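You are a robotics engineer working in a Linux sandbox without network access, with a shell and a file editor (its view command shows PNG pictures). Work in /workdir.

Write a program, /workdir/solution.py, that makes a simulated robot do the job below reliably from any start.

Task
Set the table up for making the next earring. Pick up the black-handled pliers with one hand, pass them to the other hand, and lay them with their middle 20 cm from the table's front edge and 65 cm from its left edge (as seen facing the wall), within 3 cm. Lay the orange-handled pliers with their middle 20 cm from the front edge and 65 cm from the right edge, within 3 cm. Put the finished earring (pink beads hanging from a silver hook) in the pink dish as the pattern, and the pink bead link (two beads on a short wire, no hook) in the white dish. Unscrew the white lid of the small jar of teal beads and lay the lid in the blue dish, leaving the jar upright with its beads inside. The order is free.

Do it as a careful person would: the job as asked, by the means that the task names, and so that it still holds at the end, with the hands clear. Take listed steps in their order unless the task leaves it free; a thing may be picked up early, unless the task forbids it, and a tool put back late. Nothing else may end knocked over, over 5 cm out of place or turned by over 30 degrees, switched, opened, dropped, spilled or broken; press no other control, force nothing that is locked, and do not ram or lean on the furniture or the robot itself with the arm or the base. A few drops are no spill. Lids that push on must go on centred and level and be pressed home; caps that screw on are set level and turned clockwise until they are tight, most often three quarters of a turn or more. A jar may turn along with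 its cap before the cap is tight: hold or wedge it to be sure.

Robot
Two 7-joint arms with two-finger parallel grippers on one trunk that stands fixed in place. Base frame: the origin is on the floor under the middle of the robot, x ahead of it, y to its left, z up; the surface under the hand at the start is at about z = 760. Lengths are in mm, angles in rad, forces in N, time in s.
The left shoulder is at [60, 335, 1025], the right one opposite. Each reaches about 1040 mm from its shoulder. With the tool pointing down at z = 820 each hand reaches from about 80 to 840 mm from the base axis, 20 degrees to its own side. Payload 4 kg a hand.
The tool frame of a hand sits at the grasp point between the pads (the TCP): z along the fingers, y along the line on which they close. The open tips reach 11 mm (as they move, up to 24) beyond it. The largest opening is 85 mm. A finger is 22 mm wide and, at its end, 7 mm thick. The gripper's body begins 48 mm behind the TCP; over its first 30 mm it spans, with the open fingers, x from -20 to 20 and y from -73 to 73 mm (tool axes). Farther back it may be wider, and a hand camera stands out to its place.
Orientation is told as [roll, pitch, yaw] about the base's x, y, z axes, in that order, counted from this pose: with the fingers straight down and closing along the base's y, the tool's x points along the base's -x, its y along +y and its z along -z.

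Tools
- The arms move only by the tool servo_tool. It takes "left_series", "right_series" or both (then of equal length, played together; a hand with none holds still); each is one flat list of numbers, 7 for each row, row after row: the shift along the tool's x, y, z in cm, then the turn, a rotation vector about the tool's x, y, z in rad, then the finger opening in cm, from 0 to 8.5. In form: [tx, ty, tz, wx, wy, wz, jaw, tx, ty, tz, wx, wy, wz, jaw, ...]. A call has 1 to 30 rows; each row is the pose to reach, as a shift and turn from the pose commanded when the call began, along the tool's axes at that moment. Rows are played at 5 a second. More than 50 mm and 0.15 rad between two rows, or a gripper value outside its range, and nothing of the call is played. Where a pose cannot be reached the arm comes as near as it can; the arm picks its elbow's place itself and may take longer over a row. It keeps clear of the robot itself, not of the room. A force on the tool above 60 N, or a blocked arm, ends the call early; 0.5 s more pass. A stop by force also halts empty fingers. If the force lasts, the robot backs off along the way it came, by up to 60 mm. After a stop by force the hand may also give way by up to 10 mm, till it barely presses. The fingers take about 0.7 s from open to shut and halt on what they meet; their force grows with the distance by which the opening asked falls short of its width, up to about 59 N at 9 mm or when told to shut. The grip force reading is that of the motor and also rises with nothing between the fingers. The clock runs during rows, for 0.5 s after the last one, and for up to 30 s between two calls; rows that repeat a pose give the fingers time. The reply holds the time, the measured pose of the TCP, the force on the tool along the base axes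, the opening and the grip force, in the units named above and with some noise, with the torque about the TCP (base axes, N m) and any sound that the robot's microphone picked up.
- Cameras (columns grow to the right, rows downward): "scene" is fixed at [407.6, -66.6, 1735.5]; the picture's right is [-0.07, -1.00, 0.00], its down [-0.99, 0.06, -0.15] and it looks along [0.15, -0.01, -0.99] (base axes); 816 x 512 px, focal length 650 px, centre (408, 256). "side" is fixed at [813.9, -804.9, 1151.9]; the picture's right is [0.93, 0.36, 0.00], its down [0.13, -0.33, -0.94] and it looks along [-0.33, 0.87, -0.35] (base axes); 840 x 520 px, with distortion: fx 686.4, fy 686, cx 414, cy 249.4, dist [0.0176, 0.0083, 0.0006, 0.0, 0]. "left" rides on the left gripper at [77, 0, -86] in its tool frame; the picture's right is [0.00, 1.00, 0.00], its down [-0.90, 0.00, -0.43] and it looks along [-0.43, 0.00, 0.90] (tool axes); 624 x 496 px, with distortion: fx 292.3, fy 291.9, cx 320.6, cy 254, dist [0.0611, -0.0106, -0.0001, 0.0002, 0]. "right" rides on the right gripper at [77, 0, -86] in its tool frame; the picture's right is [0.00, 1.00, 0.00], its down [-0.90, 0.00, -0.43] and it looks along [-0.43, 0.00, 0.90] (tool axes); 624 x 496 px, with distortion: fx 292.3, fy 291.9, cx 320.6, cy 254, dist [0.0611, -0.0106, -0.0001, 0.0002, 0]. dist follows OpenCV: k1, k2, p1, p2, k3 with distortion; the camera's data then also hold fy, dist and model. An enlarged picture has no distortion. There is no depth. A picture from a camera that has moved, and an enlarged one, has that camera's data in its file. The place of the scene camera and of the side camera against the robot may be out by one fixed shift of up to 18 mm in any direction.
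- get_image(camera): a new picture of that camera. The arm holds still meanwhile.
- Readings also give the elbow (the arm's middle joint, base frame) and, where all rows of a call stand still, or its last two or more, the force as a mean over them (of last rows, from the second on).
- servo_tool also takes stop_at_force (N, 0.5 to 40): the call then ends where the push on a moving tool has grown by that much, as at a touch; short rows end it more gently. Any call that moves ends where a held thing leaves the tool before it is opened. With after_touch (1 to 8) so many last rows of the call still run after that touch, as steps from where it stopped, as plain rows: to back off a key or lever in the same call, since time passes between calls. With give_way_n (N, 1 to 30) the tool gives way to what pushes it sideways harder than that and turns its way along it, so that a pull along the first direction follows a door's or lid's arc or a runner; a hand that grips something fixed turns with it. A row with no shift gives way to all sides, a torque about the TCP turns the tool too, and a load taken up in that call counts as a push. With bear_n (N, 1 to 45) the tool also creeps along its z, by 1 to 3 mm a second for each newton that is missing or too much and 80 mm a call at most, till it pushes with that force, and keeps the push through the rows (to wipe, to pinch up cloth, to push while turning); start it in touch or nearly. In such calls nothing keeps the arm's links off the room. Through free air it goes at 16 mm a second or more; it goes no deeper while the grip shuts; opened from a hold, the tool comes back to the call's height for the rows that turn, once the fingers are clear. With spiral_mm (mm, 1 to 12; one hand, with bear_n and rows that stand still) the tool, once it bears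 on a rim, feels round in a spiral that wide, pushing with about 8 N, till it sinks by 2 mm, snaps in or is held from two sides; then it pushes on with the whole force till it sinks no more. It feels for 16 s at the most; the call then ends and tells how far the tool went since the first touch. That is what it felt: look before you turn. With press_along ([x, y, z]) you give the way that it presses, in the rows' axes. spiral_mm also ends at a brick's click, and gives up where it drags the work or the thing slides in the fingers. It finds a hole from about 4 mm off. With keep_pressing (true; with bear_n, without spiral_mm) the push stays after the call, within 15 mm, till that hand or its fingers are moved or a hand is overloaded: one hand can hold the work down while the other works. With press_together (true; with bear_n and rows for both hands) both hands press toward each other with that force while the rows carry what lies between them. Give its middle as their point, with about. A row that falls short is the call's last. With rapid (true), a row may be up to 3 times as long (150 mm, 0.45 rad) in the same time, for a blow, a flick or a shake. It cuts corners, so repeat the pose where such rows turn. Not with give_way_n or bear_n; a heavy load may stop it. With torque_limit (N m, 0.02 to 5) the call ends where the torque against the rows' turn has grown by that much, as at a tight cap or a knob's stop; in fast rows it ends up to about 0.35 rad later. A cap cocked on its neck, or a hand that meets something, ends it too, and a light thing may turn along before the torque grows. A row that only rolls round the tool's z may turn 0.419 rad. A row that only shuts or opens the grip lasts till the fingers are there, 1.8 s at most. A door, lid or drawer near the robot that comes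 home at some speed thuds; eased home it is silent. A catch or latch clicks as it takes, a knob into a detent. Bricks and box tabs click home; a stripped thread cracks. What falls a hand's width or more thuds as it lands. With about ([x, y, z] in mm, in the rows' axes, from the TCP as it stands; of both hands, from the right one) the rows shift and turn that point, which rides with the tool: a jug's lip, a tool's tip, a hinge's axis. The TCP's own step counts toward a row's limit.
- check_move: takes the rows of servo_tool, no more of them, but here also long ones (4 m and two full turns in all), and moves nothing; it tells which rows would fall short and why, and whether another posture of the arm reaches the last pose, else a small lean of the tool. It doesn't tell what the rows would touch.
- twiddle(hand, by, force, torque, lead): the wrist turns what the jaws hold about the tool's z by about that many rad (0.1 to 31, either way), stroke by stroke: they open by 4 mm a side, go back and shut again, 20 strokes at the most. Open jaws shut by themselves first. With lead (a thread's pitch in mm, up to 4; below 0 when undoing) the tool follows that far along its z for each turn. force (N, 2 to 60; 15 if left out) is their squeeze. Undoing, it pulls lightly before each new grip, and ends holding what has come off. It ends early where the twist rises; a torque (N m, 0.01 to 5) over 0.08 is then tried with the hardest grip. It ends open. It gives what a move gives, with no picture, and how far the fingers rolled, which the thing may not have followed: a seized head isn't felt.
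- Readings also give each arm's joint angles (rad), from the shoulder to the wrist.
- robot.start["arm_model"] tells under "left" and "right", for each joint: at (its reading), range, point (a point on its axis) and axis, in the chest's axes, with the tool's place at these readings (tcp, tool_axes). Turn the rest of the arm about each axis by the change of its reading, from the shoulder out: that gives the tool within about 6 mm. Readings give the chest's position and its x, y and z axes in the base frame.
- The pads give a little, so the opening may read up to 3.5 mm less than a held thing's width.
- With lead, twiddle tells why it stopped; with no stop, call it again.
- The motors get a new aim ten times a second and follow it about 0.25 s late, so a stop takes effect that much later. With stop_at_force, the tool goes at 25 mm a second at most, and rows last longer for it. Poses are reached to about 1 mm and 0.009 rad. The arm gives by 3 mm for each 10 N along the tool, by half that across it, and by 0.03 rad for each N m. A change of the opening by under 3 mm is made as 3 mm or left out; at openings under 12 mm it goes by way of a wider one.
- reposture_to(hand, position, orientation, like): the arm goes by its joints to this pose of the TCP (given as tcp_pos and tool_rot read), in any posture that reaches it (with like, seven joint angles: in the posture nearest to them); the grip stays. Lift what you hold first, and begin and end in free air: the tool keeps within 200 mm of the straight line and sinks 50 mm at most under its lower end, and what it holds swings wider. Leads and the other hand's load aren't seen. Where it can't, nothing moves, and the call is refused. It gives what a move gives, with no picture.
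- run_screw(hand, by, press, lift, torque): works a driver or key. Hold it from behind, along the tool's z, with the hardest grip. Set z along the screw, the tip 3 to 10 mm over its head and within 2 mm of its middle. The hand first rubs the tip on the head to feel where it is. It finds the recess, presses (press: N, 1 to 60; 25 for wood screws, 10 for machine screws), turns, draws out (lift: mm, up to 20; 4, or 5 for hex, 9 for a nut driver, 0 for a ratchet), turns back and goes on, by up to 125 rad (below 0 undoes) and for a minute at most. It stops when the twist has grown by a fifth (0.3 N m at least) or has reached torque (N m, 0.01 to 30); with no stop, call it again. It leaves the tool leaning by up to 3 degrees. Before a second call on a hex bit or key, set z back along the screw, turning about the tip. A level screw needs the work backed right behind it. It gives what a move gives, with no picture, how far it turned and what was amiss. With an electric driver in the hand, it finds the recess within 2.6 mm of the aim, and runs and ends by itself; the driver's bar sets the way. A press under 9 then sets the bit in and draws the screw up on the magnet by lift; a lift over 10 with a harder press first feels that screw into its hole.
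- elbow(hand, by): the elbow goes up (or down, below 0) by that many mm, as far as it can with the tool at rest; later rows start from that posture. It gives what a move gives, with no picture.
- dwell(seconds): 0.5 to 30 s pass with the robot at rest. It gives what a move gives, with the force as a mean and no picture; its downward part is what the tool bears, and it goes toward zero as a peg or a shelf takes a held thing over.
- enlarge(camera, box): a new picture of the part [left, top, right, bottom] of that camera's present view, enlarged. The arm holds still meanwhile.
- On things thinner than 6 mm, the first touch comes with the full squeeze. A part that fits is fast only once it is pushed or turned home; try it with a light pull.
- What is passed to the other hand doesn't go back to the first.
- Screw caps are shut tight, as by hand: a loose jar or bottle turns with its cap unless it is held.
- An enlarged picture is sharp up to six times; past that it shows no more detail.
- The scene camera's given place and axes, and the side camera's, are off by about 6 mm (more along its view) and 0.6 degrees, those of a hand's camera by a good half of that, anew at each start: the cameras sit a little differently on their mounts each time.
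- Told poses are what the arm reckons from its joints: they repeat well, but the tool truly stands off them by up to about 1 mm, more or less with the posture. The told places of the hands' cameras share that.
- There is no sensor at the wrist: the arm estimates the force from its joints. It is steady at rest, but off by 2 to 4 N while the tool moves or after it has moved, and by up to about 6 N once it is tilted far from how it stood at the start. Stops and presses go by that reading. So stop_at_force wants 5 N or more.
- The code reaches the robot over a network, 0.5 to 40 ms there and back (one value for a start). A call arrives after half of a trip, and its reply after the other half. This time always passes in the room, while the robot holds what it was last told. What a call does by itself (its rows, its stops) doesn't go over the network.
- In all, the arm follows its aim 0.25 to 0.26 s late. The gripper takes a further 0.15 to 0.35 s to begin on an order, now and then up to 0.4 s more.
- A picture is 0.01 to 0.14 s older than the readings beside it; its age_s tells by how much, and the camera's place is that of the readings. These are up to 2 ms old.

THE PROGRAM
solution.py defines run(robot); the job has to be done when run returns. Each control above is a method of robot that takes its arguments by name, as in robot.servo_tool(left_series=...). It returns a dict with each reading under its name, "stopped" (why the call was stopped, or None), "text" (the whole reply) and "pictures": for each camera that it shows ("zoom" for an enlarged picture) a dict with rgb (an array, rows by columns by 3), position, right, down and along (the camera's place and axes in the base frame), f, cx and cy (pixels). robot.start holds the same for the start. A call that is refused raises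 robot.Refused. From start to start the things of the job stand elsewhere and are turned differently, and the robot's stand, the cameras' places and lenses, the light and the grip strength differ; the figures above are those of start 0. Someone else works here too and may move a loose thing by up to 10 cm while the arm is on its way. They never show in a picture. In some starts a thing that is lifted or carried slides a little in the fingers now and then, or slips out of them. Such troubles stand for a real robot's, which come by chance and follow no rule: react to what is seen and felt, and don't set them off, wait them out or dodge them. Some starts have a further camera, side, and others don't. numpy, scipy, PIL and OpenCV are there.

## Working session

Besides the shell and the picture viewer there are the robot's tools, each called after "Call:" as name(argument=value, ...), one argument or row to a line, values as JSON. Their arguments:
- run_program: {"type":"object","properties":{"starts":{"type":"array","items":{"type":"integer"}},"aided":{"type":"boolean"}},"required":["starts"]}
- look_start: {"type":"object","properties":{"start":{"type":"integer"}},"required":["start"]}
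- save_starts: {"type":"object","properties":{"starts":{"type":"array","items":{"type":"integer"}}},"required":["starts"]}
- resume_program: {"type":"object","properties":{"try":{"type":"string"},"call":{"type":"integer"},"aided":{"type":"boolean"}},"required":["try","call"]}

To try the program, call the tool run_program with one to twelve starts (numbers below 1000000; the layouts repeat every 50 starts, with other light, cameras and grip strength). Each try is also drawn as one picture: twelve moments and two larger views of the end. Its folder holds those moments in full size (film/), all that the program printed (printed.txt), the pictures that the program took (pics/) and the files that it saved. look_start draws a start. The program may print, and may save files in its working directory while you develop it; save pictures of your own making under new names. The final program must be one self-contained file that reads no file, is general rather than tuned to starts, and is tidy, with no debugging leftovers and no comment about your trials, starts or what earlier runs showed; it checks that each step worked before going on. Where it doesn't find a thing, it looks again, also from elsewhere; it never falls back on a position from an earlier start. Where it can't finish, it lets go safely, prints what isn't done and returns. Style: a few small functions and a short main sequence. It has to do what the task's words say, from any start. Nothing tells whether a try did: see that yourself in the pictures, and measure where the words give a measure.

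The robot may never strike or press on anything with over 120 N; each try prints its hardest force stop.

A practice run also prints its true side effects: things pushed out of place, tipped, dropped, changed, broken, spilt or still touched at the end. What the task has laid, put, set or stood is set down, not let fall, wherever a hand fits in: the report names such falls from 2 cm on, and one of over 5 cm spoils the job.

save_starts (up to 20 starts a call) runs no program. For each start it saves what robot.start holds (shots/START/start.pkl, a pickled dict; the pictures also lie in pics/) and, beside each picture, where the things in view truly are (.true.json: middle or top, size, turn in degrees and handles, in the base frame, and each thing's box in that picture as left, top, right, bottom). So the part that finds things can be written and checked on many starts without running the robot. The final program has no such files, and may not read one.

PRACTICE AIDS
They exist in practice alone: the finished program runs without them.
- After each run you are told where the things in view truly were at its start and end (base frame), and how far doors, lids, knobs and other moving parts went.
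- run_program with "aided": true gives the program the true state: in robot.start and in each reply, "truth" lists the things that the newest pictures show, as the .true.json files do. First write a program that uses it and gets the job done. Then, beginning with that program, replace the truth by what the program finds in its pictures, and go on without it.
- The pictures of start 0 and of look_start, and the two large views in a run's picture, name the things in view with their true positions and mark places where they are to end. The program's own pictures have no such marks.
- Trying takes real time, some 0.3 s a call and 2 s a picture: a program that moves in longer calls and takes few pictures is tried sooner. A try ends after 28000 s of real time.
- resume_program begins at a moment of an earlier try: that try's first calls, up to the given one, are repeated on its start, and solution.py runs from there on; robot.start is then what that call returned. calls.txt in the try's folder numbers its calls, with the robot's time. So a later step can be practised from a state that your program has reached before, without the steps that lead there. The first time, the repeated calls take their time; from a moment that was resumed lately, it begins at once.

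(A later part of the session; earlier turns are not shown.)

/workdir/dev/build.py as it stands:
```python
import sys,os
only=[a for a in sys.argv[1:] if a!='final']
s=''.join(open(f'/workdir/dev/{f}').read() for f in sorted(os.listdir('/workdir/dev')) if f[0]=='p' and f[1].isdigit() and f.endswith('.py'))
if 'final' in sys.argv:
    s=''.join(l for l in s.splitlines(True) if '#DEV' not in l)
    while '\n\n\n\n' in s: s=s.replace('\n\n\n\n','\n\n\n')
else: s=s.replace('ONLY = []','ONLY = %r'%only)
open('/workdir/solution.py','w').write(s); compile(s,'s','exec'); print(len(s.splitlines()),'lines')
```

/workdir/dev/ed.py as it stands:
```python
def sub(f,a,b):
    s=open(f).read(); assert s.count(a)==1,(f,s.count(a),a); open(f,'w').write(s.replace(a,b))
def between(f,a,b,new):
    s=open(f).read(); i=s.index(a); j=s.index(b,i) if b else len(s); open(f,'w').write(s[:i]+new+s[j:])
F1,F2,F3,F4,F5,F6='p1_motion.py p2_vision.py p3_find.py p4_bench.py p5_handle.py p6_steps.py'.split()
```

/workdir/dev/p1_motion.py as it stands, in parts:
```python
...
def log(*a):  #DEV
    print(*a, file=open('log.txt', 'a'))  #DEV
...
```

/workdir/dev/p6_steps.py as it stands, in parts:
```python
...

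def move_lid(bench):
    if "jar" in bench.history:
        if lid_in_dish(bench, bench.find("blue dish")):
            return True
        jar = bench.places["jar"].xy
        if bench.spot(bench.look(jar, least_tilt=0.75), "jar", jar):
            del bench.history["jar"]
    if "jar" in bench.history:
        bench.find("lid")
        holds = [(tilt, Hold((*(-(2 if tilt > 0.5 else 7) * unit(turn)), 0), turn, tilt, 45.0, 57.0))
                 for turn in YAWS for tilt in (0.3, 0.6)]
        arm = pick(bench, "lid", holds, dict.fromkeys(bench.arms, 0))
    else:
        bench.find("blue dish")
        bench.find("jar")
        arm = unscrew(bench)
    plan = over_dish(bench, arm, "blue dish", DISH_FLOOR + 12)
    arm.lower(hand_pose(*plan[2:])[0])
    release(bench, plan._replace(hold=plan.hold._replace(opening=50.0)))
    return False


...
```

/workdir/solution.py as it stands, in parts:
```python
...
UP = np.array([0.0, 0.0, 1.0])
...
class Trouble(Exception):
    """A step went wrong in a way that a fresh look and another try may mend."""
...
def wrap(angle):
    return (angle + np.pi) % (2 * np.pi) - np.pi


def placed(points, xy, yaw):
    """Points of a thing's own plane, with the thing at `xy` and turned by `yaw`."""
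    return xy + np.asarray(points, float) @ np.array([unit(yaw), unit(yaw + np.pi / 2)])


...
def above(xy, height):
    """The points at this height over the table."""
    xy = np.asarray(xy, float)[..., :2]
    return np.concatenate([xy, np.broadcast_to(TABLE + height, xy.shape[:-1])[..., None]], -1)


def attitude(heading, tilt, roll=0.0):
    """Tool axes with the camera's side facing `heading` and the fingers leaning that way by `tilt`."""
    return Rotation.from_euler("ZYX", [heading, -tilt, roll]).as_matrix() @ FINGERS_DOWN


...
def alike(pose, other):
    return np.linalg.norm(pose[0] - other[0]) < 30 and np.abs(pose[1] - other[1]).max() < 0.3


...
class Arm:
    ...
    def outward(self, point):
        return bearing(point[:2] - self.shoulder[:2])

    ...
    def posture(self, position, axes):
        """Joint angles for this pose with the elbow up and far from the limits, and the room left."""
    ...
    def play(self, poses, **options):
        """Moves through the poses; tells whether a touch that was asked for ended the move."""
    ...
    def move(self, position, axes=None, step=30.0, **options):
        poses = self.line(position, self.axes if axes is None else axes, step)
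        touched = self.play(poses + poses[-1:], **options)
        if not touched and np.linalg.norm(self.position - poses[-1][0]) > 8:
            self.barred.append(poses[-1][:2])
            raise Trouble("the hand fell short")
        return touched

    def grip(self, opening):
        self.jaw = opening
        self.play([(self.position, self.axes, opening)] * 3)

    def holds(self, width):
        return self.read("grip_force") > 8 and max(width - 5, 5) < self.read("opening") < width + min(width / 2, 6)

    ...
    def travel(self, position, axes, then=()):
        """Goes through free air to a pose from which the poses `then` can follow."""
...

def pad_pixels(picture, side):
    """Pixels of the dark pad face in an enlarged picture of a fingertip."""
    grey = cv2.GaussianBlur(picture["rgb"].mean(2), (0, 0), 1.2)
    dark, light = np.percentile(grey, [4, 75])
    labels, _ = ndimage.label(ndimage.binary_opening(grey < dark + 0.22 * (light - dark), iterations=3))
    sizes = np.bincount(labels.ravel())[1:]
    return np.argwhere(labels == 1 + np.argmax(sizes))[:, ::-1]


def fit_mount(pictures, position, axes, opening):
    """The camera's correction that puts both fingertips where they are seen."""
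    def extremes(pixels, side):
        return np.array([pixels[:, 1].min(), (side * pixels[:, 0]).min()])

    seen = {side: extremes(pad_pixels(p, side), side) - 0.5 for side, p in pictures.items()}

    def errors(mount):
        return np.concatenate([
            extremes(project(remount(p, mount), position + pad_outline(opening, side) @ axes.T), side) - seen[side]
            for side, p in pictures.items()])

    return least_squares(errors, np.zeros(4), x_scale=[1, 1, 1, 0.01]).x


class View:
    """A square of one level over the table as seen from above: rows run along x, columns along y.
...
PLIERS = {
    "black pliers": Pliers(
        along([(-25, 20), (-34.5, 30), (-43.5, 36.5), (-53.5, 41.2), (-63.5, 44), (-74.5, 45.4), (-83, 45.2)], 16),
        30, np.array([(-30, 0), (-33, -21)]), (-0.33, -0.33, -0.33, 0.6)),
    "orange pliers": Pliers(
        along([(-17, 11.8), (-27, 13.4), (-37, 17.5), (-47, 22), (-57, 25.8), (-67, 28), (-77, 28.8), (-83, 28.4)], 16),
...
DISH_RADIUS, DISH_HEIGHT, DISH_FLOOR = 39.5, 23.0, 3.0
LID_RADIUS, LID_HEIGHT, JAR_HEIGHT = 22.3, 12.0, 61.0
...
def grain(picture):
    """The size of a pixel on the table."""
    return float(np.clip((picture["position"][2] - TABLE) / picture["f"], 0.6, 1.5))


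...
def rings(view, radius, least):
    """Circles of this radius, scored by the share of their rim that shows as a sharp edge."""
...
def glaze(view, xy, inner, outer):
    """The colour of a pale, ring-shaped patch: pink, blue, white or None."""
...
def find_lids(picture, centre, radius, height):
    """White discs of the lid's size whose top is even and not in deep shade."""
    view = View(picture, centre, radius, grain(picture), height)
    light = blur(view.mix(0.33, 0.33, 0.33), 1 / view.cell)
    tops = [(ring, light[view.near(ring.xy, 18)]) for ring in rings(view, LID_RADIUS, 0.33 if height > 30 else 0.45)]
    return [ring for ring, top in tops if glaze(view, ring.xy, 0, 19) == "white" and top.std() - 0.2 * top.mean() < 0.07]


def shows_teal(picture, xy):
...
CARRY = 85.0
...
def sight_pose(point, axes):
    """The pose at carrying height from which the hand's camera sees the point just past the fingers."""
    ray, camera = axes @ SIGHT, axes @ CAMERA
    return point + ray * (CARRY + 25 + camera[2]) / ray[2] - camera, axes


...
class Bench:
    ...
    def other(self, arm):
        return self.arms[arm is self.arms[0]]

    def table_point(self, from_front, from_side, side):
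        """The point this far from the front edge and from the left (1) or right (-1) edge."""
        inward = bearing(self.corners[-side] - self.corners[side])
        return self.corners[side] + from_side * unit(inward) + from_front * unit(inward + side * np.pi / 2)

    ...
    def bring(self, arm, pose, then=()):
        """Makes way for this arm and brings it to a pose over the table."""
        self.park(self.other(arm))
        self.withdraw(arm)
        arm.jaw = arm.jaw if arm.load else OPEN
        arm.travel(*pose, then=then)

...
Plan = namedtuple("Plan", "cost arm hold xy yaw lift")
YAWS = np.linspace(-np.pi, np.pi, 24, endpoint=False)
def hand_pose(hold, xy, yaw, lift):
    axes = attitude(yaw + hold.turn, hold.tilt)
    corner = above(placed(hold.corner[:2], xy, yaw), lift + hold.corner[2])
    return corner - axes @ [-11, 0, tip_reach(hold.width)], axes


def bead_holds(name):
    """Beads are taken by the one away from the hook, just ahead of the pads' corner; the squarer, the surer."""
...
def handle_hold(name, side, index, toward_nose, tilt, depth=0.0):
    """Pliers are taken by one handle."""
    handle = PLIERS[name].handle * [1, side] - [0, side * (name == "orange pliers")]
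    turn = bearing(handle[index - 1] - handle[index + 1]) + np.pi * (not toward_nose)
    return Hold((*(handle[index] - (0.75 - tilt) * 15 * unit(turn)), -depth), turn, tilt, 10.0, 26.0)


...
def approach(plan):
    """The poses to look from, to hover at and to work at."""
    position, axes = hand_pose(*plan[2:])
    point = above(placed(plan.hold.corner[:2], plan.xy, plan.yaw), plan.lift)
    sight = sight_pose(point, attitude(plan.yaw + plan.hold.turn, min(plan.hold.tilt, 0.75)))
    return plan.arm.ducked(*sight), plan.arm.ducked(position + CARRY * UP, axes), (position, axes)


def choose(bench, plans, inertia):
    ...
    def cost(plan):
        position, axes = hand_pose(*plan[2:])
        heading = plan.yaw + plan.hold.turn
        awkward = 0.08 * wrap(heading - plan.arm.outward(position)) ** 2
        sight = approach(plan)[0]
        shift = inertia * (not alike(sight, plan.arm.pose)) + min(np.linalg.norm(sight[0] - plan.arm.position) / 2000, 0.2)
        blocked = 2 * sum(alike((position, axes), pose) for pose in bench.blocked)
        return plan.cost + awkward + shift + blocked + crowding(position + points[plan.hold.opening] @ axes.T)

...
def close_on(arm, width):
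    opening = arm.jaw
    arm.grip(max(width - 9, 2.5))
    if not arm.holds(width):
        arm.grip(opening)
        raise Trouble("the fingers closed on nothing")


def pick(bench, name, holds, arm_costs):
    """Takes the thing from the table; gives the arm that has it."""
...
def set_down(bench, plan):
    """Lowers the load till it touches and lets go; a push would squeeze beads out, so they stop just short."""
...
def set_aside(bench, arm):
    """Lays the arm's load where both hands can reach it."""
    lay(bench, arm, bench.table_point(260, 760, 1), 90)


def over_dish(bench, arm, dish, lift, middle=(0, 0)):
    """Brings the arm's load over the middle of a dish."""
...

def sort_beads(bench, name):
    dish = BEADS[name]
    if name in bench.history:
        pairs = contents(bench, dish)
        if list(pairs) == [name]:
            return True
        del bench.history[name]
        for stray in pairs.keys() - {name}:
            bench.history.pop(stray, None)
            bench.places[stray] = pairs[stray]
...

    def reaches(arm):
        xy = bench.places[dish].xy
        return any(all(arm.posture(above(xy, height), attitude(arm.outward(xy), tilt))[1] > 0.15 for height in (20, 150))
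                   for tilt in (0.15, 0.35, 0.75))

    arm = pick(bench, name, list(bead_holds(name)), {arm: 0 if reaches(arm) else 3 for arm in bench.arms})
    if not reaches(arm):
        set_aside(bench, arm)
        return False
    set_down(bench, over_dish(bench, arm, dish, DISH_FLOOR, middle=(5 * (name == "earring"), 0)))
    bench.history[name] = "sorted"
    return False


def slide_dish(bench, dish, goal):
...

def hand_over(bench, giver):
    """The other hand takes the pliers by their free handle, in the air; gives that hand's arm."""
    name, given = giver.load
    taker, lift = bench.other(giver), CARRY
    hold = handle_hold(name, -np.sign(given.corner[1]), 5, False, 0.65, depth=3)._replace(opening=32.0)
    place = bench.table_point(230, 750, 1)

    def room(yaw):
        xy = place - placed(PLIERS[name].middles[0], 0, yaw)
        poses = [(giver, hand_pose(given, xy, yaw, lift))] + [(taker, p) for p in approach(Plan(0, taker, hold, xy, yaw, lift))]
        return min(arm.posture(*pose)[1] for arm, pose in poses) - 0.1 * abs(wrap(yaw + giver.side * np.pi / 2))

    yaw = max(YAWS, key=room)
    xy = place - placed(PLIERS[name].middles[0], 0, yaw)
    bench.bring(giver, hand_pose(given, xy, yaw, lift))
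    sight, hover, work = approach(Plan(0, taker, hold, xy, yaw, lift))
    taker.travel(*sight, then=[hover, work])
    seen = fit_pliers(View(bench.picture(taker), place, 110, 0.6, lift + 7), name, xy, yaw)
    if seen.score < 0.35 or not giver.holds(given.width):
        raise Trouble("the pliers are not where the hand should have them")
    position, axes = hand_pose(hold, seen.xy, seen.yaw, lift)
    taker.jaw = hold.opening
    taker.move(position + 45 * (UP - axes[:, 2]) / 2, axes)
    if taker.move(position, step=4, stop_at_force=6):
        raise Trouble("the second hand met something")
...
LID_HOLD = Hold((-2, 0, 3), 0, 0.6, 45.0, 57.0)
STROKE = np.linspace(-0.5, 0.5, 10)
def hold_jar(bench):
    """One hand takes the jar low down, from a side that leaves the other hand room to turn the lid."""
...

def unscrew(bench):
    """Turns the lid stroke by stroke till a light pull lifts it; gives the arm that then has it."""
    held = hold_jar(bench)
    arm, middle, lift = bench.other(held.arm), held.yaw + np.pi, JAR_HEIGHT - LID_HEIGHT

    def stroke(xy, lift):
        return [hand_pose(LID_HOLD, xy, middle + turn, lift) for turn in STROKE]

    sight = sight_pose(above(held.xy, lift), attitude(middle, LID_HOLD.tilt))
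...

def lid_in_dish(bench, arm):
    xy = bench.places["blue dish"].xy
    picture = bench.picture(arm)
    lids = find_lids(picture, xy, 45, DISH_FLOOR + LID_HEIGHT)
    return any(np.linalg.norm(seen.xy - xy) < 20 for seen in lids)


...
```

```bash
cd /workdir/dev && python - <<'E'
import glob,collections
c=collections.Counter(); n=0
for f in sorted(glob.glob('/workdir/runs/01[0-79]_*/log.txt')):
    sec=''; n+=1
    for l in open(f):
        if l.startswith('====='): sec=' '.join(l.split()[1:5])
        if l.startswith('TROUBLE') and 'left the tool' in l: c[sec]+=1
        if l.startswith('spot lid'): c['spot lid '+f.split('/')[3]]+=1
print(n,c)
E
cat > e3.py <<'E'
from ed import *
sub(F2,'def pad_pixels(picture, side):','def pad_pixels(picture):')
sub(F2,'pad_pixels(p, side)','pad_pixels(p)')
sub(F3,'''    return [ring for ring, top in tops if glaze(view, ring.xy, 0, 19) == "white" and top.std() - 0.2 * top.mean() < 0.07]
''','''    return [ring for ring, top in tops
            if glaze(view, ring.xy, 0, 19) == "white" and top.std() - 0.2 * top.mean() < 0.07]
''')
sub(F5,'''        shift = inertia * (not alike(sight, plan.arm.pose)) + min(np.linalg.norm(sight[0] - plan.arm.position) / 2000, 0.2)
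''','''        shift = min(np.linalg.norm(sight[0] - plan.arm.position) / 2000, 0.2)
        shift += inertia * (not alike(sight, plan.arm.pose))
''')
sub(F6,'''
    def reaches(arm):
        xy = bench.places[dish].xy
        return any(all(arm.posture(above(xy, height), attitude(arm.outward(xy), tilt))[1] > 0.15 for height in (20, 150))
                   for tilt in (0.15, 0.35, 0.75))

    arm = pick(bench, name, list(bead_holds(name)), {arm: 0 if reaches(arm) else 3 for arm in bench.arms})
    if not reaches(arm):
        set_aside(bench, arm)
        return False
    set_down(bench, over_dish(bench, arm, dish, DISH_FLOOR, middle=(5 * (name == "earring"), 0)))
    bench.history[name] = "sorted"
    return False
''','''    costs = {arm: 0 if reaches(arm, bench.places[dish].xy) else 3 for arm in bench.arms}
    arm = pick(bench, name, list(bead_holds(name)), costs)
    if reaches(arm, bench.places[dish].xy):
        set_down(bench, over_dish(bench, arm, dish, DISH_FLOOR, middle=(5 * (name == "earring"), 0)))
        bench.history[name] = "sorted"
    else:
        set_aside(bench, arm)
    return False
''')
sub(F6,'''def sort_beads(bench, name):
''','''def reaches(arm, xy):
    return any(all(arm.posture(above(xy, height), attitude(arm.outward(xy), tilt))[1] > 0.15 for height in (20, 150))
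               for tilt in (0.15, 0.35, 0.75))


def sort_beads(bench, name):
    """Puts the earring or the link in its dish; if the other of the two lies there, that one is moved first."""
''')
between(F6,'def hand_over(bench, giver):','    taker.travel(*sight','''def meeting(giver, taker, hold, place):
    """The plan for the taking hand that leaves both arms the most room, with the pliers' middle over `place`."""
    name, given = giver.load

    def room(plan):
        poses = [(giver, hand_pose(given, *plan[3:]))] + [(taker, pose) for pose in approach(plan)]
        return min(arm.posture(*pose)[1] for arm, pose in poses) - 0.1 * abs(wrap(plan.yaw + giver.side * np.pi / 2))

    middle = PLIERS[name].middles[0]
    return max((Plan(0, taker, hold, place - placed(middle, 0, yaw), yaw, CARRY) for yaw in YAWS), key=room)


def hand_over(bench, giver):
    """The other hand takes the pliers by their free handle, in the air; gives that hand's arm."""
    name, given = giver.load
    taker, place = bench.other(giver), bench.table_point(230, 750, 1)
    hold = handle_hold(name, -np.sign(given.corner[1]), 5, False, 0.65, depth=3)._replace(opening=32.0)
    plan = meeting(giver, taker, hold, place)
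    xy, yaw, lift = plan[3:]
    bench.bring(giver, hand_pose(given, xy, yaw, lift))
    sight, hover, work = approach(plan)
''')
between(F6,'def unscrew(bench):','def lid_in_dish(','''def stroke(xy, heading, lift):
    """The poses of one stroke that turns the lid anticlockwise."""
    return [hand_pose(LID_HOLD, xy, heading + turn, lift) for turn in STROKE]


def held_lid(bench, arm, xy):
    """The middle of the lid on the jar that the other hand holds at `xy`."""
    picture = bench.picture(arm)
    view = View(dict(picture, free=np.ones_like(picture["free"])), xy, 45, grain(picture), JAR_HEIGHT)
    for seen in rings(view, LID_RADIUS, 0.33):
        log('lid', [((seen.xy - xy).round(1), seen.score)])  #DEV
        if np.linalg.norm(seen.xy - xy) < 12:
            return seen.xy
    raise Trouble("the lid is not where it should be")


def unscrew(bench):
    """Turns the lid stroke by stroke till a light pull lifts it; gives the arm that then has it."""
    held = hold_jar(bench)
    arm, heading, lift = bench.other(held.arm), held.yaw + np.pi, JAR_HEIGHT - LID_HEIGHT
    sight = sight_pose(above(held.xy, lift), attitude(heading, LID_HOLD.tilt))
    arm.travel(*sight, then=stroke(held.xy, heading, lift)[::3])
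    xy = held_lid(bench, arm, held.xy)
    position, axes = stroke(xy, heading, lift)[0]
    arm.jaw = LID_HOLD.opening
    arm.move(position + 35 * UP, axes)
    if arm.move(position, step=4, stop_at_force=6):
        raise Trouble("the hand met something over the lid")
    for count in range(24):
        poses = stroke(xy, heading, lift + 0.4 * count)
        close_on(arm, LID_HOLD.width)
        offset = arm.position - poses[0][0]
        arm.play([(position + offset, axes, arm.jaw) for position, axes in poses[1:]])
        if not arm.move(arm.position + 14 * UP, step=1.5, stop_at_force=8) and arm.holds(LID_HOLD.width):
            arm.load = ("lid", LID_HOLD)
            bench.history["jar"] = "open"
            arm.move(arm.position + 20 * UP - 30 * arm.axes[:, 2])
            arm.move(*sight)
            return arm
        arm.grip(LID_HOLD.opening)
        arm.play([(position, axes, arm.jaw) for position, axes in poses[::-1]])
    raise Trouble("the lid does not come off")


''')
E
python e3.py && python build.py final && awk 'length>120{print FNR": "length}' ../solution.py; python build.py; sed -n '/^def hand_over/,/^def lay_pliers/p' ../solution.py
```

```text
75 Counter({'put the earring in': 7, 'pass and lay the': 5, 'spot lid 014_start16': 2, 'lay the orange pliers': 2, 'spot lid 015_start15': 2})
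1360 lines
1395 lines
def hand_over(bench, giver):
    """The other hand takes the pliers by their free handle, in the air; gives that hand's arm."""
    name, given = giver.load
    taker, place = bench.other(giver), bench.table_point(230, 750, 1)
    hold = handle_hold(name, -np.sign(given.corner[1]), 5, False, 0.65, depth=3)._replace(opening=32.0)
    plan = meeting(giver, taker, hold, place)
    xy, yaw, lift = plan[3:]
    bench.bring(giver, hand_pose(given, xy, yaw, lift))
    sight, hover, work = approach(plan)
    taker.travel(*sight, then=[hover, work])
    seen = fit_pliers(View(bench.picture(taker), place, 110, 0.6, lift + 7), name, xy, yaw)
    log('in hand', (seen.xy - xy).round(1), np.degrees(wrap(seen.yaw - yaw)).round(1), seen.score)  #DEV
    if seen.score < 0.35 or not giver.holds(given.width):
        raise Trouble("the pliers are not where the hand should have them")
    position, axes = hand_pose(hold, seen.xy, seen.yaw, lift)
    taker.jaw = hold.opening
    taker.move(position + 45 * (UP - axes[:, 2]) / 2, axes)
    if taker.move(position, step=4, stop_at_force=6):
        raise Trouble("the second hand met something")
    close_on(taker, hold.width)
    giver.load, taker.load = None, (name, hold)
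    bench.history[name] = taker
    giver.grip(given.opening)
    back = giver.position - 70 * giver.axes[:, 2]
    giver.move(back if giver.in_reach([(back, giver.axes, giver.jaw)]) else giver.position + 30 * UP)
    return taker


def lay_pliers(bench, name, side, passing=False):
```

```bash
cd /workdir/dev && cat > e3.py <<'E'
from ed import *
sub(F6,'''            bench.history["jar"] = "open"
''','')
sub(F6,'''    for count in range(24):
''','''    bench.history["jar"] = "loosened"
    for count in range(24):
''')
sub(F6,'''def move_lid(bench):
''','''def move_lid(bench):
    """Brings the lid to the blue dish: from the jar, or from the table if it has come to lie there."""
''')
E
python e3.py && python build.py
```

```text
1396 lines
```

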